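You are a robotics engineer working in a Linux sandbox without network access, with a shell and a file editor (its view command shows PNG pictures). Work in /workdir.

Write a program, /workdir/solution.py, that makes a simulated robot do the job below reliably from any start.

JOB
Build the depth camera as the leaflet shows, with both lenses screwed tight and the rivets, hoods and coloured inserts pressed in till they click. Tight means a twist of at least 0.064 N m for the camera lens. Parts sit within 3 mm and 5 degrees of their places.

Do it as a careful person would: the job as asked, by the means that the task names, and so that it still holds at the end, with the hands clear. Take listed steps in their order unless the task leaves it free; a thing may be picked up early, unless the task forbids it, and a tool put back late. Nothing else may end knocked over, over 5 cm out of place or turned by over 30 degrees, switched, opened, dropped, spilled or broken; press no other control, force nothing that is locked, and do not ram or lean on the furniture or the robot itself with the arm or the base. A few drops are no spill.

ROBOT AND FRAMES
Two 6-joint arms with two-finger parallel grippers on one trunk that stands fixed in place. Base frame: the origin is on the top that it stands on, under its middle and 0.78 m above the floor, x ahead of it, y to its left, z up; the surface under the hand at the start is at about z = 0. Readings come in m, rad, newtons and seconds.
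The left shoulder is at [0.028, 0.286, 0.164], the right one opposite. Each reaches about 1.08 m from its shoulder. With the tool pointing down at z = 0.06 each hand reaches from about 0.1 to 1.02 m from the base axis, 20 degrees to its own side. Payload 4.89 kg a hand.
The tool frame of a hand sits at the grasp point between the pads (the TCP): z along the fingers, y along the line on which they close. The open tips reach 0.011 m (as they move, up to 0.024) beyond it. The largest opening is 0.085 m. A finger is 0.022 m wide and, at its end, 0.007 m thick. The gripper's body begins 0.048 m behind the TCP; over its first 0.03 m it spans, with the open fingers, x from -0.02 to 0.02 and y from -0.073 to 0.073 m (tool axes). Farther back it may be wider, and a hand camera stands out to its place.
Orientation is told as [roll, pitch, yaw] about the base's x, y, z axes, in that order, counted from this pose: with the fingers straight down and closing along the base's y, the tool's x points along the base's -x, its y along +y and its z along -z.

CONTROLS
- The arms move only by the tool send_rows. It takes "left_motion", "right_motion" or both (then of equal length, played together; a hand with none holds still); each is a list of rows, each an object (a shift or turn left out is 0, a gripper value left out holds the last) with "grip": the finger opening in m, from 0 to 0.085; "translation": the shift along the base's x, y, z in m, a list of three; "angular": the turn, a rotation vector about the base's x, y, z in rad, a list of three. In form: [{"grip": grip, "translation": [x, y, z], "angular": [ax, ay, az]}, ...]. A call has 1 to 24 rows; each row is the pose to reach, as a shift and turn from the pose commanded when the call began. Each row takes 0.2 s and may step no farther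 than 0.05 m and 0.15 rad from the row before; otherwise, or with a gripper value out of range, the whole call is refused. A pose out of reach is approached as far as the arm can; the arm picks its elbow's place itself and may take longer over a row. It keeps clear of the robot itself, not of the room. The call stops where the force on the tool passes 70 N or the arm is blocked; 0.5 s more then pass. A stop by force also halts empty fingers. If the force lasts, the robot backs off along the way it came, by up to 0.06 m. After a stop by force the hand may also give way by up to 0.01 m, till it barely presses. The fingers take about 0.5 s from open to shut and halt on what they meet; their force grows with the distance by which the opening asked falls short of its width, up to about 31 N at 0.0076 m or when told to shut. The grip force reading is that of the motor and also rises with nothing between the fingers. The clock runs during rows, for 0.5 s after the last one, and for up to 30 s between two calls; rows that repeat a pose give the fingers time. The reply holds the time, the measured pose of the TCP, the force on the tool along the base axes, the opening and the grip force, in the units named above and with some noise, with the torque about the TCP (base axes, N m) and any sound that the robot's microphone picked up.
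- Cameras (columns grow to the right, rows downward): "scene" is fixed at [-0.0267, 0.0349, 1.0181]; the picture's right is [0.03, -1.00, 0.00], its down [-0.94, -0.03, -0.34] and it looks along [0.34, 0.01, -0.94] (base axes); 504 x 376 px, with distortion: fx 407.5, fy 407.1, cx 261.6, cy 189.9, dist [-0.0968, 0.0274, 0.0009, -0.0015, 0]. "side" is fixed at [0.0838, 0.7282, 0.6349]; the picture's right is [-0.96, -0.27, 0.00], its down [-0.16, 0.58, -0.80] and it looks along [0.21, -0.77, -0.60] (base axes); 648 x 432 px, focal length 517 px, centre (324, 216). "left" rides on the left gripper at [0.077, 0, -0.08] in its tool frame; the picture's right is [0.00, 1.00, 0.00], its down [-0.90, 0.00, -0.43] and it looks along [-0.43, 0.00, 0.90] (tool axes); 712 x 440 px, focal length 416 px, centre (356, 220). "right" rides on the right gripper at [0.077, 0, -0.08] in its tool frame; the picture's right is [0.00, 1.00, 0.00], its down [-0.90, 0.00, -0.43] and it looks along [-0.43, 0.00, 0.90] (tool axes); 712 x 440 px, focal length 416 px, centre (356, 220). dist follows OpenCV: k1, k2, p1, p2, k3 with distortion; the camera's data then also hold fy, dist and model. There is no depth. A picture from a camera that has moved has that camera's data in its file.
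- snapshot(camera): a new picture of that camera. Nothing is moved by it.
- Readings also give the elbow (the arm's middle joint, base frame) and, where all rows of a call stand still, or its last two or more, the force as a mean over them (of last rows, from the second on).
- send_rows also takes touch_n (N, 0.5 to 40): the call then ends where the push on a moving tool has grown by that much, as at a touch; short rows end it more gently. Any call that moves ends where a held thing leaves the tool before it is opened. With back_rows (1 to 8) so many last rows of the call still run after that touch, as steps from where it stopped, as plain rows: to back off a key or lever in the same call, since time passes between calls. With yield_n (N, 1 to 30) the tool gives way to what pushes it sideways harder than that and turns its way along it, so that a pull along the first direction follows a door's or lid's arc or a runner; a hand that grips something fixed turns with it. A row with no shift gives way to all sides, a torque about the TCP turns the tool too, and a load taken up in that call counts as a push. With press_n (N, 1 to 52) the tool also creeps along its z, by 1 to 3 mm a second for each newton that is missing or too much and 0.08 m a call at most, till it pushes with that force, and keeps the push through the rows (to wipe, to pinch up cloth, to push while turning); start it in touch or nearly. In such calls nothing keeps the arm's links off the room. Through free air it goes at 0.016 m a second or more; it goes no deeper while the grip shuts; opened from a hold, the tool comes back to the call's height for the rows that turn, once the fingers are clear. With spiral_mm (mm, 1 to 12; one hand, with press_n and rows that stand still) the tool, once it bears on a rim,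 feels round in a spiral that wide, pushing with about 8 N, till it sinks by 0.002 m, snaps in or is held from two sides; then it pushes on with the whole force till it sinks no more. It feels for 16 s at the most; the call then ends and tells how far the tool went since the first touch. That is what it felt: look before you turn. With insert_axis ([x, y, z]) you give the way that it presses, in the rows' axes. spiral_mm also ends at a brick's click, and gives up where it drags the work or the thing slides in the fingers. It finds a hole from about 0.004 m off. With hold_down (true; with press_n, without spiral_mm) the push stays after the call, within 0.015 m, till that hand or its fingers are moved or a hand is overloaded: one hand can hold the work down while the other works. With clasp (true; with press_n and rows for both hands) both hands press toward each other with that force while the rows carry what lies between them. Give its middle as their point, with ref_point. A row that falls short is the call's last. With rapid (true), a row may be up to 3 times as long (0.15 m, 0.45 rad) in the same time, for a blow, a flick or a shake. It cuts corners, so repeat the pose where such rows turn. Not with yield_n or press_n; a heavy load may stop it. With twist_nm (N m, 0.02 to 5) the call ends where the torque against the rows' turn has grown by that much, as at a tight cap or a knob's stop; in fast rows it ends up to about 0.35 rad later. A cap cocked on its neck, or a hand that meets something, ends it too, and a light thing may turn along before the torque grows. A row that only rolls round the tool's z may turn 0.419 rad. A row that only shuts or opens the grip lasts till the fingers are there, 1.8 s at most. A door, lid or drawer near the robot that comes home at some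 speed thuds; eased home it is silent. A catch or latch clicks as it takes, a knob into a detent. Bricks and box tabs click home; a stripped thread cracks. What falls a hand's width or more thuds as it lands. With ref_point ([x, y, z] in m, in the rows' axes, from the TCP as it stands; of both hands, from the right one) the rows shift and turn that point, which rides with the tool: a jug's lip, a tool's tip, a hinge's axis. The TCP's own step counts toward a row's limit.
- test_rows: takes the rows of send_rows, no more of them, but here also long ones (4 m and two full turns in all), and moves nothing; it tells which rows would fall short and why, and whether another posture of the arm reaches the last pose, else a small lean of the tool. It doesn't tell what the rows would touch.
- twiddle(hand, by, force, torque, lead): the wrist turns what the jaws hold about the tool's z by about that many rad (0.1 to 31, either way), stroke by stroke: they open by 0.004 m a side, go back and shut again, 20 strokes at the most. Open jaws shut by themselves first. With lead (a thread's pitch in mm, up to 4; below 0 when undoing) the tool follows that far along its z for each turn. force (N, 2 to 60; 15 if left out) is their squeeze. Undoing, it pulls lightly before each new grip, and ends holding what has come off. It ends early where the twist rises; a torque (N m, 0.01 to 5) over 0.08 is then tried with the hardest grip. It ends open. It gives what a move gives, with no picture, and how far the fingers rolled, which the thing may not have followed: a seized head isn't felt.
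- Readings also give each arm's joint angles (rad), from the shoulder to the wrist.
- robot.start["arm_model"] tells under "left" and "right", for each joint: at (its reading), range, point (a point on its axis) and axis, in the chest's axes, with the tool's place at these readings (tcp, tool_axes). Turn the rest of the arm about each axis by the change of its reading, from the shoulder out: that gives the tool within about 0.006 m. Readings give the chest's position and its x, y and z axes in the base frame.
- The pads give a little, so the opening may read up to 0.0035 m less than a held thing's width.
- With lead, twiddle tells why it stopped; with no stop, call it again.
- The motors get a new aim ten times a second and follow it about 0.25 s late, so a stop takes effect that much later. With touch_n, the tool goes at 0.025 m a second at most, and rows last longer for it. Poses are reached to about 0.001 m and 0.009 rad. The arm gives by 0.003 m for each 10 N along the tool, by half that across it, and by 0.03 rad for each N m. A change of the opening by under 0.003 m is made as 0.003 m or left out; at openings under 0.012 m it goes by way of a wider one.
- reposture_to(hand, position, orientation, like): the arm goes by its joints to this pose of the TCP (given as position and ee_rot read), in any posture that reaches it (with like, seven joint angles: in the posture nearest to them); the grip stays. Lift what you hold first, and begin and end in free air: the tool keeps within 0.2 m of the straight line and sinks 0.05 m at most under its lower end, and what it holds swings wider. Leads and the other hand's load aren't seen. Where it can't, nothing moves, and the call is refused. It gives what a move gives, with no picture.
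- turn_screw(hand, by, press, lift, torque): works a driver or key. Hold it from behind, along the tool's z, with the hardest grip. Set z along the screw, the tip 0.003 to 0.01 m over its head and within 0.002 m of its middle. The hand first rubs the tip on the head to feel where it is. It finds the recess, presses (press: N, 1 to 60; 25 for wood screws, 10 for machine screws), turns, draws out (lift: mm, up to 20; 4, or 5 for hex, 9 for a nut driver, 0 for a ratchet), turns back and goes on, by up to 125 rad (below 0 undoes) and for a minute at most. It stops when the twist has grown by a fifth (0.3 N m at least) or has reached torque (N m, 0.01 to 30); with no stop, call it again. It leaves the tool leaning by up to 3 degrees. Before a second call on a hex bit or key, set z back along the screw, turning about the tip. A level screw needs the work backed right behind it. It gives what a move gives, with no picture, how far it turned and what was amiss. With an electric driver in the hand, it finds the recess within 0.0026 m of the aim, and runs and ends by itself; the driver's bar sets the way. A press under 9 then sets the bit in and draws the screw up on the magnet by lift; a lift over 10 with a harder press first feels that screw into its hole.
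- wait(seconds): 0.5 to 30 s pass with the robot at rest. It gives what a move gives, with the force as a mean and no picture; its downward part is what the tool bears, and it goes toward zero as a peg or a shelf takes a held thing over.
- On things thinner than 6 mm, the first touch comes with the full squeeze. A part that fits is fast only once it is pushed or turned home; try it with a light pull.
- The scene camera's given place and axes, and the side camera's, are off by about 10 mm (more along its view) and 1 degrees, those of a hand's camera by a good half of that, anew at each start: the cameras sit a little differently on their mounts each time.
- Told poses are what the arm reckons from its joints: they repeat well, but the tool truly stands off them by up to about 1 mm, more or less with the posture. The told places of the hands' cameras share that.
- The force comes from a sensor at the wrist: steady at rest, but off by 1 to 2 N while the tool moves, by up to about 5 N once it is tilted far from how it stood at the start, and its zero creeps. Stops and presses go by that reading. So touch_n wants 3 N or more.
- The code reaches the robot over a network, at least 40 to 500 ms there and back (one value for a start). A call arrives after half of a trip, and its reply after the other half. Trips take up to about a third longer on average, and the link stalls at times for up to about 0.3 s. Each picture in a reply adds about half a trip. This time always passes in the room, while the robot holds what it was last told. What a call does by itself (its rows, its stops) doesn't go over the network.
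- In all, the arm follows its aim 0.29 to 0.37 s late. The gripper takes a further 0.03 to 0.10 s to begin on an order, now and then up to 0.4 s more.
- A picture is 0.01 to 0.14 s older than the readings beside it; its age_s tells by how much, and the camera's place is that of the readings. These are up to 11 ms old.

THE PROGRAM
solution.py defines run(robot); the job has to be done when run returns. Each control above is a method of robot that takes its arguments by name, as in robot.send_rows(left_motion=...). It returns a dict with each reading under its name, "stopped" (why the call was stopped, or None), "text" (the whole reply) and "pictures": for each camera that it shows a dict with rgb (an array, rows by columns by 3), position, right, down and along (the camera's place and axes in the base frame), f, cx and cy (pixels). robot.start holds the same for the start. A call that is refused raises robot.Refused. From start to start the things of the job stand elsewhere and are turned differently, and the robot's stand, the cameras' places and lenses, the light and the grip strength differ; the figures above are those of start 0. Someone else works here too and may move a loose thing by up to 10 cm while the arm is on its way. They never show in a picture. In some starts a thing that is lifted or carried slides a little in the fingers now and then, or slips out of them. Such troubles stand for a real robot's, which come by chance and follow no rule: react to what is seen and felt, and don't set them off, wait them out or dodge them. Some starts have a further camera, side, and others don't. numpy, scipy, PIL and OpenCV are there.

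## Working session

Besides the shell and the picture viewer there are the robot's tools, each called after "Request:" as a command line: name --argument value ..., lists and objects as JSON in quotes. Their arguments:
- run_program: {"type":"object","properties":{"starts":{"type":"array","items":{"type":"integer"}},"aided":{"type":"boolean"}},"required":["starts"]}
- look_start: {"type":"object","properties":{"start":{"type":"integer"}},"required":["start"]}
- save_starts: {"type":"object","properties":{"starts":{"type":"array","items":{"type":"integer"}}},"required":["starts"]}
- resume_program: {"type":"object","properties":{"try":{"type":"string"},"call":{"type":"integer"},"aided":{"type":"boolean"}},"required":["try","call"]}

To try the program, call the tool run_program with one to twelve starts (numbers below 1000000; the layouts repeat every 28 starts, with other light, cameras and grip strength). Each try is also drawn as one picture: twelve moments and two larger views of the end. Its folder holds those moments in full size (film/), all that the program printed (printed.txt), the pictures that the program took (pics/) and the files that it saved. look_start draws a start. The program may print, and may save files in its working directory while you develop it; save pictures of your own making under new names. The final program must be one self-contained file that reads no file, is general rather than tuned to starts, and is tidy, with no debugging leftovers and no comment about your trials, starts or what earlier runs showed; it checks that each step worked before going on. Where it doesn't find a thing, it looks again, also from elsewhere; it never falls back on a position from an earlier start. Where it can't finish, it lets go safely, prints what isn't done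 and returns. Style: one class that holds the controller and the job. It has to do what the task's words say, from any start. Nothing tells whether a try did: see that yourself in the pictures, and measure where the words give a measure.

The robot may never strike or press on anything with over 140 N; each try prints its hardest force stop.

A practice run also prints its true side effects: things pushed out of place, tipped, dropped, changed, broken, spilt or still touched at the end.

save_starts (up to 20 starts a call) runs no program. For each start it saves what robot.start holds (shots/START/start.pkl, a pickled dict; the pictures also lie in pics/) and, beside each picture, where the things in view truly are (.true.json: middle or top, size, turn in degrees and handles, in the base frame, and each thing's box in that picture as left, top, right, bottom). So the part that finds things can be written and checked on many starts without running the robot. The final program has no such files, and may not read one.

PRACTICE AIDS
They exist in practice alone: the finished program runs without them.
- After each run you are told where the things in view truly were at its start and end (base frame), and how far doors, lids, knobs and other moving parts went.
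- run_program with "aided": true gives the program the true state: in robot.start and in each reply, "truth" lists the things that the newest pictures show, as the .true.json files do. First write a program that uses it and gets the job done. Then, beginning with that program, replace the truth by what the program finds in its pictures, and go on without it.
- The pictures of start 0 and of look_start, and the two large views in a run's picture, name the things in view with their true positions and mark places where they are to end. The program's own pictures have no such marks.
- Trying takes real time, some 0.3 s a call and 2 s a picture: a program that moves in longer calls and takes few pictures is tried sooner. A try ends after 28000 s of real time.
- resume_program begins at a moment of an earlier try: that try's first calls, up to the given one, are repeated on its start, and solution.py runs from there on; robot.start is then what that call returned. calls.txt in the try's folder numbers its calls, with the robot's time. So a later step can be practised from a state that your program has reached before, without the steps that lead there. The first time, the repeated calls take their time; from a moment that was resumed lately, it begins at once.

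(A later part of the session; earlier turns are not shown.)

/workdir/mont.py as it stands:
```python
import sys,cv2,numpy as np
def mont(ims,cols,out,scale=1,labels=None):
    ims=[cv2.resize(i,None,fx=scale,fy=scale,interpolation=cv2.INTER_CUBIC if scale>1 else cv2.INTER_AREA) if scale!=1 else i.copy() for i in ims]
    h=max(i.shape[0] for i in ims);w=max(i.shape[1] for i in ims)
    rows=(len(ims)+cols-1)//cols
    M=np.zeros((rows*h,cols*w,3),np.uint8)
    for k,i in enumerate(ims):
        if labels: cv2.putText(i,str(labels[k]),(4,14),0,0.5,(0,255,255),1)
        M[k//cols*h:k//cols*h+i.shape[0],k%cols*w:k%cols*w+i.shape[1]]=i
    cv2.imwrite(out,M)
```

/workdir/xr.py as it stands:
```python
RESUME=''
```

```bash
cd /workdir && wc -l src/*.py xbase.py xr.py dev.py && cat src/a_geometry.py src/b_arm.py
```

```text
   166 src/a_geometry.py
   139 src/b_arm.py
   231 src/c_vision.py
   141 src/d_parts.py
   217 src/e_find.py
   880 src/m_class.py
     4 src/z_run.py
    96 xbase.py
     1 xr.py
    61 dev.py
  1936 total
"""Builds the depth camera of the leaflet with two arms and their hand cameras.

Poses are 4 x 4 matrices in the base frame. Every part has its origin in the middle of its
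underside and its z axis upward, as it sits in the finished camera.
"""
import itertools
import re

import cv2
import numpy as np
from scipy.spatial.transform import Rotation

MM = 0.001
UP = np.array([0.0, 0.0, 1.0])
HANDS = ("left", "right")


class Record:
    """A plain bundle of named values."""

    def __init__(self, **fields):
        vars(self).update(fields)


# ---------------------------------------------------------------- poses and solids

def pose(shift=(0, 0, 0), turn=(0, 0, 0)):
    """The pose with this origin, turned by this rotation vector."""
    out = np.eye(4)
    out[:3, :3] = cv2.Rodrigues(np.array(turn, float))[0]
    out[:3, 3] = shift
    return out


def frame(origin, x, z):
    """The pose with this origin and z axis whose x axis lies nearest to x."""
    z = unit(z)
    x = unit(x - np.dot(x, z) * z)
    out = np.eye(4)
    out[:3] = np.column_stack([x, np.cross(z, x), z, origin])
    return out


def unit(v):
    return v / (np.linalg.norm(v, axis=-1, keepdims=True) + 1e-12)


def inverse(at):
    return np.linalg.inv(at)


def apply(at, points):
    return np.asarray(points) @ at[:3, :3].T + at[:3, 3]


def shifted(at, shift):
    return pose(shift) @ at


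def turned(at, pivot, turn):
    return pose(pivot, turn) @ shifted(at, -pivot)


def turn_between(a, b):
    return Rotation.from_matrix(b[:3, :3] @ a[:3, :3].T).as_rotvec()


def angle_between(a, b):
    return np.arccos(np.clip(np.dot(unit(a), unit(b)), -1, 1))


def blend(a, b, share):
    """The pose this share of the straight way from a to b."""
    out = pose(turn=share * turn_between(a, b)) @ a
    out[:3, 3] = a[:3, 3] + share * (b[:3, 3] - a[:3, 3])
    return out


def heading(angle):
    return np.array([np.cos(angle), np.sin(angle), 0.0])


def box(length, width, bottom, top, x=0.0, y=0.0):
    """A block, in millimetres; without height it is an outline drawn on a face."""
    return np.array([x, y, (bottom + top) / 2, length / 2, width / 2, (top - bottom) / 2, 0]) * MM


def disc(diameter, bottom, top, x=0.0, y=0.0):
    """An upright cylinder, in millimetres; without height it is a circle drawn on a face."""
    return box(diameter, diameter, bottom, top, x, y) + [0, 0, 0, 0, 0, 0, 1]


def solids(pieces, at):
    """The pieces that have a height, placed at a pose: rows of centre, half size, roundness, axes."""
    pieces = np.array([piece for piece in pieces if piece[5] > 0])
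    axes = np.tile(at[:3, :3].ravel(), (len(pieces), 1))
    return np.hstack([apply(at, pieces[:, :3]), pieces[:, 3:], axes])


def joined(groups):
    return np.vstack([np.zeros((0, 16)), *groups])


def in_solid_axes(bodies, vectors, origin=1.0):
    """Points (or, with origin 0, directions) in the axes of each solid: shape (point, solid, 3)."""
    axes = bodies[:, 7:].reshape(-1, 3, 3)
    turned = (vectors @ axes.transpose(1, 0, 2).reshape(3, -1)).reshape(len(vectors), -1, 3)
    return turned - origin * np.einsum("mi,mij->mj", bodies[:, :3], axes)


def distances(bodies, points):
    """Signed distance of each point from each solid."""
    local = np.abs(in_solid_axes(bodies, points))
    is_round = bodies[:, 6] > 0
    a = np.where(is_round, np.hypot(local[..., 0], local[..., 1]), local[..., 0]) - bodies[:, 3]
    b = np.where(is_round, -1.0, local[..., 1] - bodies[:, 4])
    c = local[..., 2] - bodies[:, 5]
    outside = np.sqrt(np.maximum(a, 0) ** 2 + np.maximum(b, 0) ** 2 + np.maximum(c, 0) ** 2)
    return outside + np.minimum(np.maximum(np.maximum(a, b), c), 0)


def hidden(bodies, points, eye):
    """Tells for each point whether a solid stands between it and the eye."""
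    if not len(bodies) or not len(points):
        return np.zeros(len(points), bool)
    start = in_solid_axes(bodies, points)
    ray = in_solid_axes(bodies, eye - points, 0.0) + 1e-12
    half = np.maximum(bodies[:, 3:6] - 0.12 * MM, 0.05 * MM)
    middle, spread = -start / ray, np.abs(half / ray)
    enter, leave = (middle - spread).max(2), (middle + spread).min(2)
    flat = (ray[..., :2] ** 2).sum(2)
    nearest = -(start[..., :2] * ray[..., :2]).sum(2) / flat
    chord = nearest ** 2 - ((start[..., :2] ** 2).sum(2) - half[:, 0] ** 2) / flat
    chord = np.where(bodies[:, 6] > 0, np.sqrt(np.maximum(chord, 0)), np.inf)
    enter, leave = np.maximum(enter, nearest - chord), np.minimum(leave, nearest + chord)
    return ((enter < leave) & (leave > 0) & (leave < 0.97)).any(1)


def shape(pieces, spacing=1.5, **facts):
    """A part's model: its pieces, points along their edges, and what else is known of it."""
    points, tangents, owners = [], [], []

    def add(owner, along, tangent):
        points.append(along)
        tangents.append(np.broadcast_to(tangent, along.shape))
        owners.append(np.full(len(along), owner))

    for owner, piece in enumerate(pieces):
        centre, half = piece[:3], piece[3:6]
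        if piece[6]:
            count = max(10, int(2 * np.pi * half[0] / (spacing * MM)))
            rim = np.array([heading(a) for a in np.arange(count) * 2 * np.pi / count])
            for level in {-half[2], half[2]}:
                add(owner, centre + rim * half[0] + level * UP, np.cross(UP, rim))
            continue
        for axis, direction in enumerate(np.eye(3)):
            count = int(2 * half[axis] / (spacing * MM) - 0.5)
            steps = (np.arange(count) - (count - 1) / 2) * spacing * MM
            for corner in {tuple(half * signs * (1 - direction)) for signs in itertools.product((-1, 1), repeat=3)}:
                add(owner, centre + corner + steps[:, None] * direction, direction)
    table = np.array(pieces)
    low, high = (table[:, :3] - table[:, 3:6]).min(0), (table[:, :3] + table[:, 3:6]).max(0)
    return Record(pieces=pieces, points=np.vstack(points), tangents=np.vstack(tangents),
                  owners=np.concatenate(owners), spacing=spacing * MM, height=high[2], size=high - low,
                  middle=(low + high) / 2, radius=np.linalg.norm(high - low) / 2, **facts)


# ---------------------------------------------------------------- the arms

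SHOULDER = np.array([0.06, -0.42, 0.164])       # of the right arm; the left one is its mirror image
UPPER_ARM, FOREARM, WRIST_SIDE, WRIST_OUT, WRIST_TO_TCP = 0.425, 0.392, 0.134, 0.1, 0.242
JOINT_LOW = np.array([-2.9, -1.6, 0.2, -1.05, 0.3, -2.98])
JOINT_HIGH = np.array([2.9, 1.9, 2.74, 4.65, 2.84, 2.98])
PARKED = np.array([0.1, -0.45, 1.05, 0.6, np.pi / 2, 0.1])
MIRROR = {"right": np.array([1.0, 1, 1]), "left": np.array([1.0, -1, 1])}
CAMERA_MOUNT = frame((0.077, 0, -0.08), np.array([0.0, 1, 0]), np.array([-0.43, 0, 0.9028]))
POINTING_DOWN = pose(turn=(0, np.pi, 0))
PAD_HALF_WIDTH = 0.011
TRUNK = joined([solids([disc(104, 0, 45), box(190, 64, 45, 118, -18)], pose()),
                solids([disc(44, 0, 900)], pose((0.022, 0, 0.1), (0, -0.2, 0)))])


def tool_down(place, yaw=0.0, lean=0.0):
    """The tool at a place, pointing down; lean turns it about the line on which the fingers close."""
    return pose(place, yaw * UP) @ pose(turn=(0, lean, 0)) @ POINTING_DOWN


def tip_reach(opening):
    """How far the fingertips reach beyond the TCP."""
    return np.sqrt(0.0572 ** 2 - (opening / 2 - 0.0055) ** 2) - 0.0327


def joints_for(hand, tools):
    """Joint angles for tool poses, with the elbow up; NaN where there are none within the limits."""
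    tools = np.reshape(tools, (-1, 4, 4))
    x, z, place = (tools[:, :3, k] * MIRROR[hand] for k in (0, 2, 3))
    wrist = place - WRIST_TO_TCP * z - SHOULDER
    with np.errstate(invalid="ignore"):
        swing = np.arctan2(wrist[:, 1], wrist[:, 0]) - np.arcsin(WRIST_SIDE / np.hypot(wrist[:, 0], wrist[:, 1]))
        ahead = np.column_stack([np.cos(swing), np.sin(swing), 0 * swing])
        side = np.cross(UP, ahead)
        out = unit(np.cross(z, side))
        wrist = wrist - WRIST_OUT * out
        far, high = (wrist * ahead).sum(1), wrist[:, 2]
        elbow = np.arccos((far ** 2 + high ** 2 - UPPER_ARM ** 2 - FOREARM ** 2) / (2 * UPPER_ARM * FOREARM))
        lift = np.arctan2(far, high) - np.arctan2(FOREARM * np.sin(elbow), UPPER_ARM + FOREARM * np.cos(elbow))
        joints = np.column_stack([swing, lift, elbow, lift + elbow + np.arctan2(out[:, 2], (out * ahead).sum(1)),
                                  np.arccos((z * side).sum(1)),
                                  np.arctan2((x * np.cross(out, z)).sum(1), -(x * out).sum(1))])
        joints[~((joints > JOINT_LOW) & (joints < JOINT_HIGH)).all(1)] = np.nan
    return joints


def arm_links(hand, joints):
    """The tool poses at these joint angles, and the links as (start, end, radius, number of balls)."""
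    swing, lift, elbow, nod, sway, roll = np.reshape(joints, (-1, 6)).T[..., None]
    ahead = np.hstack([np.cos(swing), np.sin(swing), 0 * swing])
    side = np.cross(UP, ahead)
    out = np.cos(lift + elbow - nod) * ahead - np.sin(lift + elbow - nod) * UP
    z = np.sin(sway) * np.cross(side, out) + np.cos(sway) * side
    x = np.sin(roll) * np.cross(out, z) - np.cos(roll) * out
    shoulder = SHOULDER + 0 * side
    bend = shoulder + UPPER_ARM * (np.sin(lift) * ahead + np.cos(lift) * UP)
    wrist = bend + FOREARM * (np.sin(lift + elbow) * ahead + np.cos(lift + elbow) * UP)
    palm = wrist + WRIST_SIDE * side + WRIST_OUT * out
    links = [(shoulder - 0.15 * UP, shoulder + 0.02 * UP, 0.066, 5),
             (shoulder + 0.05 * side, shoulder + 0.158 * side, 0.06, 4),
             (shoulder + 0.138 * side, bend + 0.138 * side, 0.052, 12),
             (bend + 0.027 * side, bend + 0.147 * side, 0.056, 4),
             (bend + 0.007 * side, wrist + 0.007 * side, 0.04, 13),
             (wrist - 0.013 * side, wrist + 0.127 * side, 0.042, 5),
             (wrist + WRIST_SIDE * side, palm, 0.042, 4),
             (palm - 0.02 * z, palm + 0.11 * z, 0.042, 5)]
    flip = MIRROR[hand]
    tools = np.tile(np.eye(4), (len(z), 1, 1))
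    tools[:, :3] = np.stack([x * flip, np.cross(z * flip, x * flip), z * flip, (palm + WRIST_TO_TCP * z) * flip], 2)
    return tools, [(start * flip, end * flip, radius, count) for start, end, radius, count in links]


def gripper_balls(opening):
    """Balls (x, y, z, radius) in the tool's axes that fill out the gripper and its camera."""
    tip, half = tip_reach(opening) / MM, opening / 2 / MM
    finger = [(x, half + y, tip, 0) for x in (-11, -4, 4, 11) for y in (0, 7)]
    finger += [(x, half + 6, tip - back, 6) for x in (-5.5, 5.5) for back in (9, 20, 32)]
    finger += [(0, half + 14, tip - 53, 17), (0, 49 + half / 4, -63, 18), (0, 45 + half / 4, -82, 18), (0, 22, -74, 27)]
    body = [(0, 0, -112, 40), (80, 0, -98, 25), (52, 0, -116, 12), (-42, 0, -102, 27)]
    return np.array(finger + [(x, -y, z, r) for x, y, z, r in finger] + body) * MM


def gripper_solids(tool, opening):
    tip, half = tip_reach(opening) / MM, opening / 2 / MM
    pieces = [box(40, 84, -103, -48), disc(76, -260, -103), box(34, 36, -115, -82, 80), box(20, 40, -121, -83, -47)]
    for side in (-1, 1):
        pieces += [box(22, 7, tip - 38, tip, 0, side * (half + 3.5)), box(16, 6, tip - 40, tip - 6, 0, side * (half + 10)),
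                   box(34, 30, -60, tip - 40, 0, side * (half + 17)), box(32, 36, -92, -40, 0, side * (49 + half / 4))]
    return solids(pieces, tool)


def arm_solids(hand, joints, opening):
    tools, links = arm_links(hand, joints)
    rods = [solids([disc(2 * radius / MM, -20, np.linalg.norm(end - start) / MM + 20)], frame(start[0], np.ones(3), (end - start)[0]))
            for start, end, radius, _ in links[:-1]]
    return joined([*rods, gripper_solids(tools[0], opening)])


def arm_balls(hand, joints, gripper):
    """The centres, radii and link numbers of balls that fill out the arm and its gripper."""
    tools, links = arm_links(hand, joints)
    centres = [start[:, None] + np.linspace(0, 1, count)[:, None] * (end - start)[:, None]
               for start, end, _, count in links]
    centres.append(gripper[:, :3] @ tools[:, :3, :3].transpose(0, 2, 1) + tools[:, None, :3, 3])
    counts = [link[3] for link in links]
    radii = np.concatenate([np.repeat([link[2] for link in links], counts), gripper[:, 3]])
    return np.concatenate(centres, 1), radii, np.repeat(np.arange(9), counts + [len(gripper)])


def ball_gaps(centres, radii, other_centres, other_radii):
    """The narrowest gap between two sets of balls, for each posture."""
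    squares = ((centres ** 2).sum(-1)[..., None] + (other_centres ** 2).sum(-1)[..., None, :]
               - 2 * centres @ np.swapaxes(other_centres, -1, -2))
    return (np.sqrt(np.maximum(squares, 0)) - radii[:, None] - other_radii).min((-1, -2))


def straight(start, end, step=0.04, turn_step=0.12):
    """Poses on the straight way from start to end."""
    count = int(max(np.linalg.norm(end[:3, 3] - start[:3, 3]) / step,
                    np.linalg.norm(turn_between(start, end)) / turn_step)) + 1
    return [blend(start, end, (k + 1) / count) for k in range(count)]


def sweep(hand, start, end, step=0.04, turn_step=0.12):
    """Tool poses on the way from one posture to another along which all joints turn evenly."""
    shares = np.linspace(0, 1, 41)
    tools = arm_links(hand, start + shares[:, None] * (end - start))[0]
    turns = (Rotation.from_matrix(tools[1:, :3, :3]) * Rotation.from_matrix(tools[:-1, :3, :3]).inv()).magnitude()
    effort = np.maximum(np.linalg.norm(np.diff(tools[:, :3, 3], axis=0), axis=1) / step, turns / turn_step)
    effort = np.concatenate([[0], np.cumsum(np.maximum(effort, np.abs(end - start).max() / 40 / 0.16) + 1e-9)])
    shares = np.interp(np.linspace(0, effort[-1], int(effort[-1]) + 2)[1:], effort, shares)
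    return list(arm_links(hand, start + shares[:, None] * (end - start))[0])


def aiming(tool, point, distance):
    """The tool shifted so that its camera looks at a point from this distance."""
    camera = tool @ CAMERA_MOUNT
    return shifted(tool, point - distance * camera[:3, 2] - camera[:3, 3])
```

```bash
cd /workdir && cat src/d_parts.py
```

```text
# ---------------------------------------------------------------- the parts
# symmetry: in how many turns about its z axis a part looks the same (0: it is round).
# tips: how high above its origin the fingertips stay when they put it in.
# split: below this height one hand holds it when it is handed to the other.
# entry: how far above its seat it first meets the assembly.

def both_ends(make, x):
    return [make(-x), make(x)]


POSTS = shape([disc(13, 21, 42.3, -86), disc(10, 21, 42.3, 86), *both_ends(lambda x: disc(5.3, 42.5, 42.5, x), 86)], 0.7)
BACK = shape([box(199.4, 55.4, 0, 16.7), box(190, 45.8, 16.7, 21), *POSTS.pieces],
             name="camera back", colour="pale", symmetry=1, tips=4, entry=0)
BOARD = shape([box(188, 44, 0, 2.6), *both_ends(lambda x: box(30.8, 30.8, 2.6, 8, x), 52),
               *both_ends(lambda x: box(24.8, 24.8, 8, 8, x), 52), disc(24.8, 2.6, 8, -16), disc(18.8, 8, 8, -16),
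               box(26.8, 34.8, 2.6, 8, 16), box(20.8, 28.8, 8, 8, 16), disc(14.8, 2.6, 2.6, -86), disc(11.8, 2.6, 2.6, 86)],
              name="circuit board", colour="green", symmetry=1, tips=-2.5, entry=22)
COVER = shape([box(200, 56, 0, 30), *both_ends(lambda x: disc(24, 30, 34, x), 52),
               *both_ends(lambda x: disc(16, 34, 34, x), 52), *both_ends(lambda x: disc(6, 30, 30, x), 86),
               disc(12, 30, 30, -16), disc(8, 30, 30, 16)],
              name="camera cover", colour="blue", symmetry=1, tips=12, entry=26)
SENSOR = shape([box(24, 24, 0.5, 18), box(12, 12, 18, 18)], 1.2,
               name="image sensor", colour="grey", symmetry=4, tips=8, split=7, entry=5)
PROJECTOR = shape([disc(18, 1, 18), disc(7.5, 18, 18)], 1.2,
                  name="dot projector", colour="yellow", symmetry=0, tips=8, split=7, entry=5)
SINK = shape([box(20, 28, 0, 17), *(box(1.6, 28, 17, 17, 3.067 * k) for k in range(-3, 4))], 1.6,
             name="heat sink", colour="grey", symmetry=2, tips=8, split=7, entry=5)
RIVET = shape([disc(15.7, 13, 24.3), disc(4.8, 0, 13)], 1.0,
              name="push rivet", colour="orange", symmetry=0, tips=15.5, split=11, entry=13)
WINDOW = shape([disc(17.5, 4, 15.3), disc(11.4, 0, 4)], 1.0,
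               name="projector window", colour="red", symmetry=0, tips=6.5, split=8.5, entry=4)
STATUS = shape([disc(12.6, 4, 15.3), disc(7.2, 0, 4)], 0.8,
               name="status lens", colour="green", symmetry=0, tips=6.5, split=8.5, entry=4)
LENS = shape([disc(27.6, 8, 30), disc(15.6, 0, 8), disc(21, 30, 30)], 1.4,
             name="camera lens", colour="grey", symmetry=0, tips=19, split=17, entry=8)
HOOD = shape([disc(36, 0, 34), disc(29, 34, 34), disc(29, 0, 0)],
             name="lens hood", colour="grey", symmetry=0, tips=18, split=16, entry=26)
LONG_PARTS = (BACK, BOARD, COVER)
SMALL_PARTS = (SENSOR, PROJECTOR, SINK, RIVET, WINDOW, STATUS, LENS, HOOD)
INSERTS = (RIVET, WINDOW, STATUS)

# The leaflet's steps: each part with its seat (x and z, in mm) in the axes of the camera back.
STEPS = [(BACK, 0, 0), (BOARD, 0, 21), (SENSOR, -52, 24), (SENSOR, 52, 24), (PROJECTOR, -16, 24), (SINK, 16, 24),
         (COVER, 0, 18), (RIVET, -86, 35), (RIVET, 86, 35), (WINDOW, -16, 44), (STATUS, 16, 44),
         (LENS, -52, 44), (LENS, 52, 44), (HOOD, -52, 48), (HOOD, 52, 48)]

MAT = shape([box(660, 260, 0, 6)], 6, colour="wood")
HOLDER = shape([box(120, 24, 0, 13)], 2, colour="pale")
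LEAFLET = shape([box(420, 0.6, 0, 302)], 6)
RISERS = both_ends(lambda x: box(10, 60, -8, 0, x), 57)
LEAFLET_LEAN = np.radians(30)
LEAFLET_TOP = 0.265
RISER_TOP = 0.014
SIDE_ROOM = 0.72
MAT_AREA = (0.41, 0.21)        # half the length and width of the area on and around the mat
TURN_STEP = 0.1               # rad in a row while a lens is screwed in
TIGHT = 0.095                 # N m


def turns_of(model, count=24):
    """The turns about its own axis that leave a part looking the same."""
    count = model.symmetry or count
    return [pose(turn=UP * 2 * np.pi * k / count) for k in range(count)]


def rests_of(model):
    """The ways in which a part can rest, upright first: each as a list of turns from the upright pose."""
    def spun(turn, span, count):
        return [pose(turn=UP * span * k / count) @ pose(turn=turn) for k in range(count)]

    if model.symmetry == 0:
        lying = spun((0, np.radians(92 if model in INSERTS else 90), 0), 2 * np.pi, 16)
        return [[pose()], lying[:8]] if model is HOOD else [[pose()], lying[:8], lying[8:], [pose(turn=(np.pi, 0, 0))]]
    span, count = 2 * np.pi / model.symmetry, 24 // model.symmetry
    sides = [spun(side, 2 * np.pi, 16) for side in [(0, np.pi / 2, 0), (np.pi / 2, 0, 0)][:4 // model.symmetry]]
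    return [spun((0, 0, 0), span, count), *sides, spun((np.pi, 0, 0), span, count)]


def levelled(model, at):
    """The nearest pose in which a part rests on level ground."""
    up = at[2, :3]
    ups = [turns[0][2, :3] for turns in rests_of(model)]
    if model.symmetry == 0:
        ups = [-UP] + [np.array([*unit(up[:2]) * np.hypot(*one[:2]), one[2]]) for one in ups]
    else:
        ups = [*np.eye(3), *-np.eye(3)]
    lean = np.cross(at[:3, :3] @ max(ups, key=lambda one: one @ up), UP)
    return turned(at, apply(at, model.middle), unit(lean) * np.arcsin(np.linalg.norm(lean)))


def grips_from_above(model, tips=None):
    """Grips with which a part can be put in: the tool in the part's axes, the width held, and a cost."""
    grips, width = [], model.size[1]
    alongs = (0, -0.012, 0.012, -0.024, 0.024, -0.036, 0.036) if model in LONG_PARTS else (0,)
    turns = turns_of(model) if model.symmetry in (0, 4) else [pose(), pose(turn=UP * np.pi)]
    for turn, lean, along in itertools.product(turns, (0, -0.2, 0.2, -0.4, 0.4), alongs):
        corner = np.array([along + np.sign(lean) * 0.005, 0, (tips or model.tips) * MM])
        tool = tool_down(corner, 0, lean) @ pose((np.sign(lean) * PAD_HALF_WIDTH, 0, -tip_reach(width)))
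        grips.append(Record(tool=turn @ tool, width=width, cost=8 * abs(lean) + 60 * abs(along)))
    return grips


def grips_from_below(model):
    """Grips on the lower end of a part that leave its upper end free for the other hand."""
    grips = []
    for turn in turns_of(model) if model.symmetry == 0 else turns_of(SENSOR):
        across = 1 if abs(turn[0, 0]) > 0.5 else 0
        width = max(2 * piece[3 + across] for piece in model.pieces if piece[2] - piece[5] < model.split * MM)
        for slant, side, depth in itertools.product((0.55, 0.8, 1.05, 1.3, np.pi / 2), (-1, 1), (0.35, 0.2)):
            radial = -depth * model.size[:2].min() * np.cos(2 * slant)
            tool = pose((side * radial, 0, model.split * MM), (0, side * slant, 0))
            tool = tool @ pose((side * PAD_HALF_WIDTH, 0, -tip_reach(width)))
            grips.append(Record(tool=turn @ tool, width=width, cost=8 * (0.35 - depth)))
    return grips


def grips_to_move(model, at):
    """Grips with which a part can be carried off as it lies at this pose."""
    centre, size = model.pieces[0][:3], 2 * model.pieces[0][3:6]
    up = np.eye(3)[np.argmax(np.abs(at[2, :3]))]
    up *= np.sign(up @ at[2, :3])
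    if model.symmetry == 0 and up[2]:
        closings = [(heading(angle), size[0], 0) for angle in np.arange(24) * np.pi / 12]
    elif model.symmetry == 0:
        up = unit(at[2, :3] * [1, 1, 0])
        closings = [(side * np.cross(up, UP), size[0], 0) for side in (-1, 1)]
        closings += [(side * UP, model.size[2], 3) for side in (-1, 1) if model is not RIVET]
    else:
        closings = [(side * axis, size @ axis, 0) for axis in np.eye(3) for side in (-1, 1) if axis @ up == 0]
    height = size[2] if up[2] else size[:2] @ np.abs(up[:2]) / np.abs(up[:2]).sum()
    grips = []
    for (closing, width, cost), lean, aside, low in itertools.product(closings, (0, -0.3, 0.3), (0, -0.007, 0.007), (0.3, 0.42)):
        middle = centre + (model.middle - centre) @ closing * closing
        corner = np.array([aside + np.sign(lean) * 0.005, 0, (low - 0.5) * height])
        tool = tool_down(corner, 0, lean) @ pose((np.sign(lean) * PAD_HALF_WIDTH, 0, -tip_reach(width)))
        if aside * lean <= 0:
            grips.append(Record(tool=frame(middle, np.cross(closing, up), up) @ tool, width=width,
                                cost=cost + 4 * abs(lean) + 200 * abs(aside) + 8 * (low - 0.3)))
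    return grips
```

```bash
cd /workdir && sed -n 1,420p src/m_class.py
```

```text
# ---------------------------------------------------------------- the controller and the job

class Setback(Exception):
    """A move or a step that did not come off."""


def other(hand):
    return HANDS[1 - HANDS.index(hand)]


class CameraBuilder:
    def __init__(self, robot):
        self.robot = robot
        self.reading = robot.start
        self.aim = {hand: self.tool(hand) for hand in HANDS}        # the pose last commanded
        self.mount = {hand: np.eye(4) for hand in HANDS}            # the true camera pose in the told one
        self.cast = {hand: np.zeros(3) for hand in HANDS}           # the camera's colour cast
        self.held = {hand: None for hand in HANDS}
        self.clicks = 0
        self.parts = [Record(model=model, at=None, lost=True, flat=True, seat=None) for model, _, _ in STEPS]
        self.seats = [Record(model=model, at=pose((x * MM, 0, z * MM)), part=None, done=False) for model, x, z in STEPS]
        self.mat = None
        self.floors = joined([])                                    # fixed things on which parts may lie
        self.leaflet = joined([])
        self.keep_out = joined([])
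        self.far_side = 0.6
        self.random = np.random.default_rng(0)

    # ------------------------------------------------------------ state

    def tool(self, hand):
        turn = Rotation.from_euler("xyz", self.reading[hand + "_ee_rot"]).as_rotvec()
        return pose(self.reading[hand + "_position"], turn) @ POINTING_DOWN

    def joints(self, hand):
        return np.delete(self.reading[hand + "_joint angles"], 2)

    def opening(self, hand):
        return float(np.clip(self.reading[hand + "_gripper_width"], 0, 0.085))

    def force(self, hand):
        return np.array(self.reading[hand + "_force"])

    def standing(self):
        """The parts that are on the table or in the assembly, as far as their places are known."""
        return [part for part in self.parts if not part.lost and part not in self.held.values()]

    def things(self, *but):
        return joined([solids(part.model.pieces, part.at) for part in self.standing() if part not in but])

    def obstacles(self, *but):
        return joined([self.floors, self.leaflet, self.keep_out, self.things(*but)])

    def supports(self, model):
        """The solids on which a part of this kind may lie."""
        small = [part for part in self.parts if model in LONG_PARTS or part.model in SMALL_PARTS]
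        return joined([self.floors, self.things(*small)])

    def assembly(self):
        return [part for part in self.parts if part.seat]

    def host(self, model=None):
        """The long part of the assembly that takes a part of this kind, or else the one that is uppermost."""
        long = [part for part in self.assembly() if part.model in LONG_PARTS and part.model is not model]
        return long[0] if model in LONG_PARTS else long[-1]

    def place_of(self, seat):
        host = self.host(seat.model)
        return host.at @ inverse(host.seat.at) @ seat.at

    def move_assembly(self, host, at):
        change = at @ inverse(host.at)
        for part in self.assembly():
            part.at, part.lost = change @ part.at, False

    def hand_balls(self, hand, opening=None):
        """Balls that fill out the gripper and what it holds."""
        balls = gripper_balls(self.opening(hand) if opening is None else opening)
        part = self.held[hand]
        if part is None:
            return balls
        points = apply(part.in_hand, part.model.points[::len(part.model.points) // 60 + 1])
        return np.vstack([balls, np.column_stack([points, np.zeros(len(points))])])

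    def room(self, hand, joints, balls, bodies, other_joints=None):
        """For each posture: the gap to the solids and the table; negative where the robot is in its own way."""
        joints = np.reshape(joints, (-1, 6))
        gaps = np.full(len(joints), -1.0)
        valid = np.flatnonzero(((joints > JOINT_LOW) & (joints < JOINT_HIGH)).all(1))
        if not len(valid):
            return gaps
        centres, radii, links = arm_balls(hand, joints[valid], balls)
        other_joints = self.joints(other(hand)) if other_joints is None else other_joints
        other_centres, other_radii, other_links = arm_balls(other(hand), other_joints, self.hand_balls(other(hand)))
        far, near, moving = links >= 6, links <= 2, links > 1
        arm, other_arm = radii > 0.02, other_radii > 0.02
        own = np.minimum.reduce([
            ball_gaps(centres[:, far], radii[far], centres[:, near], radii[near]) - 0.028,
            ball_gaps(centres[:, arm], radii[arm], other_centres[0], other_radii) - 0.028,
            ball_gaps(centres, radii, other_centres[0, other_arm], other_radii[other_arm]) - 0.028])
        centres, radii = centres[:, moving], radii[moving]
        flat = centres.reshape(-1, 3)
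        low = np.flatnonzero(centres[..., 2] - radii < 0.33)
        each = np.minimum.reduce([centres[..., 2], self.far_side - centres[..., 0], SIDE_ROOM - np.abs(centres[..., 1])]) - radii
        if len(low) and len(bodies):
            each.flat[low] = np.minimum(each.flat[low], distances(bodies, flat[low]).min(1) - radii[low % len(radii)])
        trunk = (distances(TRUNK, flat).min(1).reshape(each.shape) - radii).min(1) - 0.008
        gaps[valid] = np.where(np.minimum(own, trunk) > 0, each.min(1), -1.0)
        return gaps

    # ------------------------------------------------------------ moves

    def command(self, hand, rows, **options):
        """Sends one call of rows; tells why it stopped, or None."""
        try:
            self.reading = self.robot.send_rows(**{hand + "_motion": rows}, **options)
        except self.robot.Refused as refusal:
            raise Setback("a move was refused: %s" % refusal) from refusal
        self.clicks += bool(re.search("snap|click", str(self.reading.get("heard"))))
        stopped = self.reading["stopped"] or ("out of reach" if "out of reach" in self.reading["text"] else None)
        if stopped or "press_n" in options:
            self.aim[hand] = self.tool(hand)
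        return stopped

    def send(self, hand, poses, grip=None, **options):
        """Takes the tool through these poses; tells why it stopped on the way, or None."""
        poses = list(poses)
        while poses:
            start, rows = self.aim[hand], []
            while poses and len(rows) < 24 and (not rows or np.linalg.norm(rows[-1]["angular"]) < 2.5):
                at = poses.pop(0)
                rows.append({"translation": (at[:3, 3] - start[:3, 3]).tolist(), "angular": turn_between(start, at).tolist()})
                if grip is not None:
                    rows[-1]["grip"] = float(np.clip(grip, 0, 0.085))
            stopped = self.command(hand, rows, **options)
            if stopped:
                return stopped
            if "press_n" not in options:
                self.aim[hand] = at
        return None

    def grip(self, hand, opening):
        self.command(hand, [{"grip": float(np.clip(opening, 0, 0.085))}])

    def glide(self, hand, target, step=0.02, **options):
        return self.send(hand, straight(self.aim[hand], target, step) + [target], **options)

    def nudge(self, hand, shift, step=0.02, **options):
        return self.glide(hand, shifted(self.aim[hand], shift), step, **options)

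    def back_off(self, hand, shift, step=0.012):
        """Leaves a contact. In free air the tool stands where it is commanded to, whatever pressed on it before."""
        self.nudge(hand, shift, step)
        self.aim[hand] = self.tool(hand)

    def settle(self, hand, target, tip, axis=UP, tolerance=0.00025):
        """Brings a point that rides with the tool onto the line along an axis through its place at the target.

        The arm leaves out steps of under half a millimetre, so it steps aside and comes back.
        """
        for attempt in range(8):
            error = apply(target, tip) - apply(self.tool(hand), tip)
            error -= (error @ axis) * axis
            twist = turn_between(self.tool(hand), target)
            if np.linalg.norm(error) < tolerance * (1 + attempt / 8) and np.linalg.norm(twist) < 0.004 * (1 + attempt / 4):
                return
            gain = 1 if np.linalg.norm(error) > MM else 0.5
            aim = shifted(turned(self.aim[hand], apply(self.aim[hand], tip), 0.7 * twist), gain * error)
            aside = shifted(aim, 0.002 * np.sign(error) * (np.abs(error) > tolerance / 2))
            self.send(hand, [aside, aside, aim])

    def lower(self, hand, depth):
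        """Lowers the tool by this much at most, till it touches; tells whether it did."""
        unloaded = self.force(hand)[2]
        touched = self.nudge(hand, -depth * UP, 0.0015, touch_n=4)
        self.ease(hand, unloaded)
        return bool(touched)

    def ease(self, hand, unloaded):
        """Takes most of the downward push off the tool."""
        push = self.force(hand)[2] - unloaded
        if push > 4:
            self.nudge(hand, (push - 2) * 0.0003 * UP)

    def route(self, hand, target, margin=0.025):
        """Tool poses that lead to the target clear of everything, or None."""
        start, balls, bodies = self.aim[hand], self.hand_balls(hand), self.obstacles()
        first, last = self.joints(hand), joints_for(hand, target)[0]
        at_ends = self.room(hand, [first, last], balls, bodies)
        if at_ends[1] < 0:
            return None

        def clear(poses):
            joints = np.vstack([first, joints_for(hand, poses)])
            if np.isnan(joints).any() or np.abs(np.diff(joints, axis=0)).max() > 0.5:
                return False
            joints = (joints[:-1, None] + np.array([1, 2, 3])[:, None] / 3 * np.diff(joints, axis=0)[:, None]).reshape(-1, 6)
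            places = arm_links(hand, joints)[0][:, :3, 3]
            away = np.linalg.norm(places[:, None] - [start[:3, 3], target[:3, 3]], axis=2)
            wanted = np.minimum(margin, (np.maximum(at_ends, -0.004) - 0.002 + 0.2 * away).min(1))
            gaps = self.room(hand, joints, balls, bodies)
            return ((gaps > wanted) | ((at_ends[0] == -1) & (away[:, 0] < 0.05))).all()

        def ways():
            if np.linalg.norm(target[:3, 3] - start[:3, 3]) < 0.15 and np.abs(last - first).max() < 1:
                yield straight(start, target, 0.03)
            yield sweep(hand, first, last)
            for rises in sorted(itertools.product((0, 0.04, 0.09, 0.16, 0.28), repeat=2), key=sum)[1:]:
                up, over = shifted(start, rises[0] * UP), shifted(target, rises[1] * UP)
                ends = joints_for(hand, [up, over])
                if not np.isnan(ends).any():
                    yield straight(start, up) + [up] + sweep(hand, *ends) + [over] + straight(over, target)
            vias = (first + last) / 2 + np.random.default_rng(0).normal(0, 1, (400, 6)) * [0.5, 0.4, 0.5, 0.5, 0.3, 0.6]
            vias = vias[self.room(hand, vias, balls, bodies) > 2 * margin]
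            for via in sorted(vias, key=lambda via: np.linalg.norm(via - first) + np.linalg.norm(via - last))[:40]:
                for rise in (0.0, 0.07):
                    up, over = shifted(start, rise * UP), shifted(target, rise * UP)
                    ends = joints_for(hand, [up, over])
                    if not np.isnan(ends).any():
                        there = sweep(hand, ends[0], via)
                        yield straight(start, up) + there + there[-1:] + sweep(hand, via, ends[1]) + straight(over, target)

        return next((poses for poses in ways() if clear(poses)), None)

    def travel(self, hand, target, grip=None):
        poses = self.route(hand, target)
        if poses is None:
            raise Setback("no clear way for the %s hand" % hand)
        stopped = self.send(hand, poses + [target], grip)
        self.check_grip(hand)
        if stopped:
            raise Setback("the %s hand stopped on its way: %s" % (hand, stopped))

    def withdraw(self, hand):
        """Draws a hand back toward the robot, just above the height of the leaflet."""
        x, _, z = self.aim[hand][:3, 3]
        self.nudge(hand, max(0, LEAFLET_TOP + 0.032 - z) * UP)
        self.nudge(hand, [min(0, 0.33 - x), 0, 0], 0.035)

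    def park(self, hand, swing=0.0):
        posture = PARKED + [swing, 0, 0, 0, 0, 0]
        if np.abs(self.joints(hand) - posture).max() > 0.1:
            self.travel(hand, arm_links(hand, posture)[0][0])

    # ------------------------------------------------------------ looking

    def look(self, hand):
        view = make_view(self.robot.snapshot(camera=hand)["pictures"][hand], hand)
        view.camera, view.cast, view.mat = view.told @ self.mount[hand], self.cast[hand], self.mat
        view.blockers = joined([TRUNK, self.leaflet] + [arm_solids(one, self.joints(one), self.opening(one)) for one in HANDS])
        return view

    def look_past(self, hand):
        """A view in which what the hands hold counts as being in the way."""
        return behind(self.look(hand), joined([solids(part.model.pieces, self.tool(one) @ part.in_hand)
                                               for one, part in self.held.items() if part]))

    def look_from(self, hand, choices, look=None):
        """A view from the first tool pose of each choice that the hand can take."""
        views = []
        for tools in choices:
            gaps = self.room(hand, joints_for(hand, tools), self.hand_balls(hand), self.obstacles())
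            tool = next((tool for tool, gap in zip(tools, gaps) if gap > 0.015 and self.route(hand, tool)), None)
            if tool is not None:
                self.travel(hand, tool)
                views.append((look or self.look_past)(hand))
        return views

    def vantages(self, hand, spots, far, count=250):
        """Free tool poses from which the camera looks at these spots: each with how well and whence it sees them."""
        picture = self.robot.start["pictures"][hand]
        field = np.array([picture["cx"], picture["cy"]]) / picture["f"] * 0.88
        tools = [aiming(tool_down(UP, self.random.uniform(-np.pi, np.pi), self.random.uniform(-0.2, 0.35)),
                        (self.random.choice(spots) + self.random.choice(spots)) / 2, far * self.random.uniform(0.9, 1.15))
                 for _ in range(count)]
        postures, bodies = joints_for(hand, tools), self.obstacles()
        gaps = self.room(hand, postures, self.hand_balls(hand), bodies, PARKED)
        screens = joined([TRUNK, arm_solids(other(hand), PARKED, 0.085), bodies[bodies[:, 2] > 0.1]])
        for k in np.flatnonzero(gaps > 0.03):
            camera = tools[k] @ CAMERA_MOUNT
            local = apply(inverse(camera), spots)
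            sight = unit(camera[:3, 3] - spots)
            seen = (np.abs(local[:, :2]) < field * local[:, 2:]).all(1)
            seen &= ~hidden(joined([screens, arm_solids(hand, postures[k], self.opening(hand))]), spots, camera[:3, 3])
            worth = np.minimum(1, far / np.linalg.norm(local, axis=1)) * np.interp(sight[:, 2], [0.45, 0.7, 0.96, 1], [0, 1, 1, 0.5])
            ease = 1 - 0.07 * abs(postures[k, 5]) - 0.8 * max(0, MIRROR[hand][1] * camera[1, 3])
            yield Record(hand=hand, tool=tools[k], joints=postures[k], sight=sight, worth=seen * worth, ease=ease)

    def scan(self, hands, spots, far, sides, most):
        """Takes pictures, this many at most, that show each of the spots from so many sides."""
        offers = [offer for hand in hands for offer in self.vantages(hand, spots, far)]
        wanted, chosen, views = np.full(len(spots), float(sides)), [], []
        while offers and len(chosen) < most:
            gains = [np.minimum(offer.worth, wanted) @ wanted * offer.ease for offer in offers]
            if max(gains) < 0.02 * len(spots):
                break
            chosen.append(offers.pop(int(np.argmax(gains))))
            wanted = np.maximum(wanted - chosen[-1].worth, 0)
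            for offer in offers:
                offer.worth = offer.worth * np.minimum(1, np.linalg.norm(offer.sight - chosen[-1].sight, axis=1) / 0.45)
        while chosen:
            costs = [np.abs(offer.joints - self.joints(offer.hand)).max() + 9 * hands.index(offer.hand) for offer in chosen]
            offer = chosen.pop(int(np.argmin(costs)))
            self.park(other(offer.hand))
            views += self.look_from(offer.hand, [[offer.tool]])
        return views

    def close_views(self, hand, tool, point, far):
        """Views of a point from both sides of a tool pose's line of sight, and along it."""
        views = self.look_from(hand, [[aiming(tool, point, far + back) @ pose((0, aside * far, 0)) for back in (0, 0.03, 0.07, 0.12)]
                                      for aside in (-0.33, 0.33, 0)])
        return views if len(views) > 1 else self.scan([hand], point[None], far + 0.06, 2, 2) + views

    def overview(self):
        """Finds the mat, the leaflet and the circuit board roughly, from high above; tells the board's pose."""
        views = []
        for swing in (0.0, -0.25, 0.2):
            for hand in HANDS:
                self.park(hand, swing)
            views += [self.look(hand) for hand in HANDS]
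            mat = find_mat(views)
            for view in views if mat is not None else ():
                grid = grid_on(mat, 0.3, 0.11, 0.01)
                tones = sample(view.tone, project(view, grid))[in_sight(view, grid) > 0.5]
                if len(tones) > 100:
                    view.cast = self.cast[view.hand] = np.median(tones - tones[:, 1:2], 0) - WOOD
            boards = oblongs(views, BOARD, Record(at=mat, half=MAT_AREA), RISER_TOP, 1) if mat is not None else []
            if boards:
                self.furnish(mat, views)
                self.floors = solids([box(900, 500, 0, 50)], mat)
                return boards[0]
        raise Setback("the mat with the circuit board is not in sight")

    def furnish(self, mat, views):
        """Notes the mat and the leaflet. The hands stay high over whatever else stands beyond the mat."""
        self.mat, self.far_side = mat, mat[0, 3] + 0.29
        self.leaflet = solids([box(424, 10, -6, 306, 0, 5)], find_leaflet(views, mat).at)
        self.keep_out = solids([box(1400, 300, 0, 110, 0, 345)], mat)

    def calibrate(self, hand, board):
        """Finds how the hand's camera sits on its mount from views of the circuit board."""
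        views = self.scan([hand], grid_on(board, 0.1, 0.025, 0.05).reshape(-1, 3), 0.24, 5, 5)
        found = mount_from_board(views, board) if len(views) > 2 else None
        if not found or found.share < 0.65:
            raise Setback("the %s camera does not make out the circuit board" % hand)
        self.mount[hand] = inverse(views[0].told) @ views[0].camera
        return [behind(view, joined([])) for view in views], found.at

    def prepare(self):
        """Calibrates the cameras and finds all that is on the table."""
        board, views = self.overview(), []
        for hand in HANDS:
            seen, board = self.calibrate(hand, board)
            views += seen
        area = Record(at=self.mat, half=MAT_AREA)
        views += self.scan(HANDS[::-1], grid_on(shifted(self.mat, 0.015 * UP), 0.38, 0.18, 0.04).reshape(-1, 3), 0.36, 3, 9)
        mat = search(MAT, self.mat, views, grid_on(pose(), 0.02, 0.02, 0.002).reshape(-1, 3), np.linspace(-0.05, 0.05, 11)).at
        self.furnish(mat, views)
        for view in views:
            view.mat = mat
        holder = best_of(fit(HOLDER, at, nearest_views(views, at[:3, 3], 6), (6, 4, 2, 1), slack=LEVEL)
                         for at in oblongs(views, HOLDER, area, MAT.height, 6))
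        self.floors = joined([solids(MAT.pieces, mat), solids(RISERS, shifted(board, (RISER_TOP - board[2, 3]) * UP))]
                             + ([solids(HOLDER.pieces, holder.at)] if holder and holder.share > 0.55 else []))
        self.parts[1].at, self.parts[1].lost = board, False
        self.identify(views, area, toppled=False)

    def identify(self, views, area, toppled=True):
        """Finds lost parts in these views of an area."""
        if any(part.lost for part in self.assembly()):
            host = self.host()
            raised = solids([box(2000, 2000, 0, (MAT.height + host.seat.at[2, 3]) / MM)], self.mat)
            found = find_long(host.model, views, area, None, raised)
            if found and found.share > 0.45:
                self.move_assembly(host, found.at)
        for kinds in (LONG_PARTS, SMALL_PARTS):
            lost = [part for part in self.parts if part.lost and not part.seat and part.model in kinds]
            known = joined([self.floors[1:], self.things()])
            for found in find_parts([part.model for part in lost], views, area, known, self.supports(kinds[0]), toppled):
                part = next(part for part in lost if part.lost and part.model is found.model)
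                part.at, part.flat, part.lost = found.at, found.flat, False

    def look_for(self, part):
        """Searches for a lost part: around the place where it last was, then all over the table."""
        areas = [(Record(at=self.mat, half=MAT_AREA), 0.33, 10), (Record(at=self.mat, half=(0.56, 0.3)), 0.38, 14)]
        if part.at is not None:
            reach = 0.12 + part.model.radius
            areas.insert(0, (Record(at=pose((*part.at[:2, 3], 0)), half=(reach, reach)), 0.3, 5))
        for area, far, most in areas:
            spots = grid_on(shifted(area.at, 0.015 * UP), *area.half, 0.04).reshape(-1, 3)
            hands = [hand for hand in HANDS if not self.held[hand]]
            views = self.scan(hands, spots[distances(self.leaflet, spots).min(1) > 0.01], far, 3, most)
            for loose in self.standing():
                near = nearest_views(views, apply(loose.at, loose.model.middle), 4)
                if not loose.seat and len(near) > 2:
                    loose.lost = fit(loose.model, loose.at, near, (3, 2, 1), self.things(loose)).share < 0.38
            if views:
                self.identify(views, area)
            if not part.lost:
                return
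        raise Setback("the %s is nowhere to be seen" % part.model.name)

    def inspect(self, hand, part, tool):
        """Measures a loose part from close by, along the way that a tool pose takes to it."""
        model, others, supports = part.model, self.things(part), self.supports(part.model)
        middle = apply(part.at, model.middle)
        self.park(other(hand))
        self.grip(hand, 0.085)
        views = self.close_views(hand, tool, middle, max(0.16, 2.5 * model.radius))
        if model in LONG_PARTS:
            found = either_way(model, part.at, views, others, supports)
        else:
            same = resting_fit(model, part.at, views, others, supports, (5, 3, 2, 1))
            same.merit *= 1.1 * min(1, colour_share(same, views) / 0.7)
            found = best_of([same, find_small(model, middle, views, others, supports)])
        if found.merit < 2.5 or fit(model, found.at, views[-1:], (2, 1), others, LEVEL).share < 0.4:
            part.lost = True
            raise Setback("the %s is not where it was" % model.name)
```

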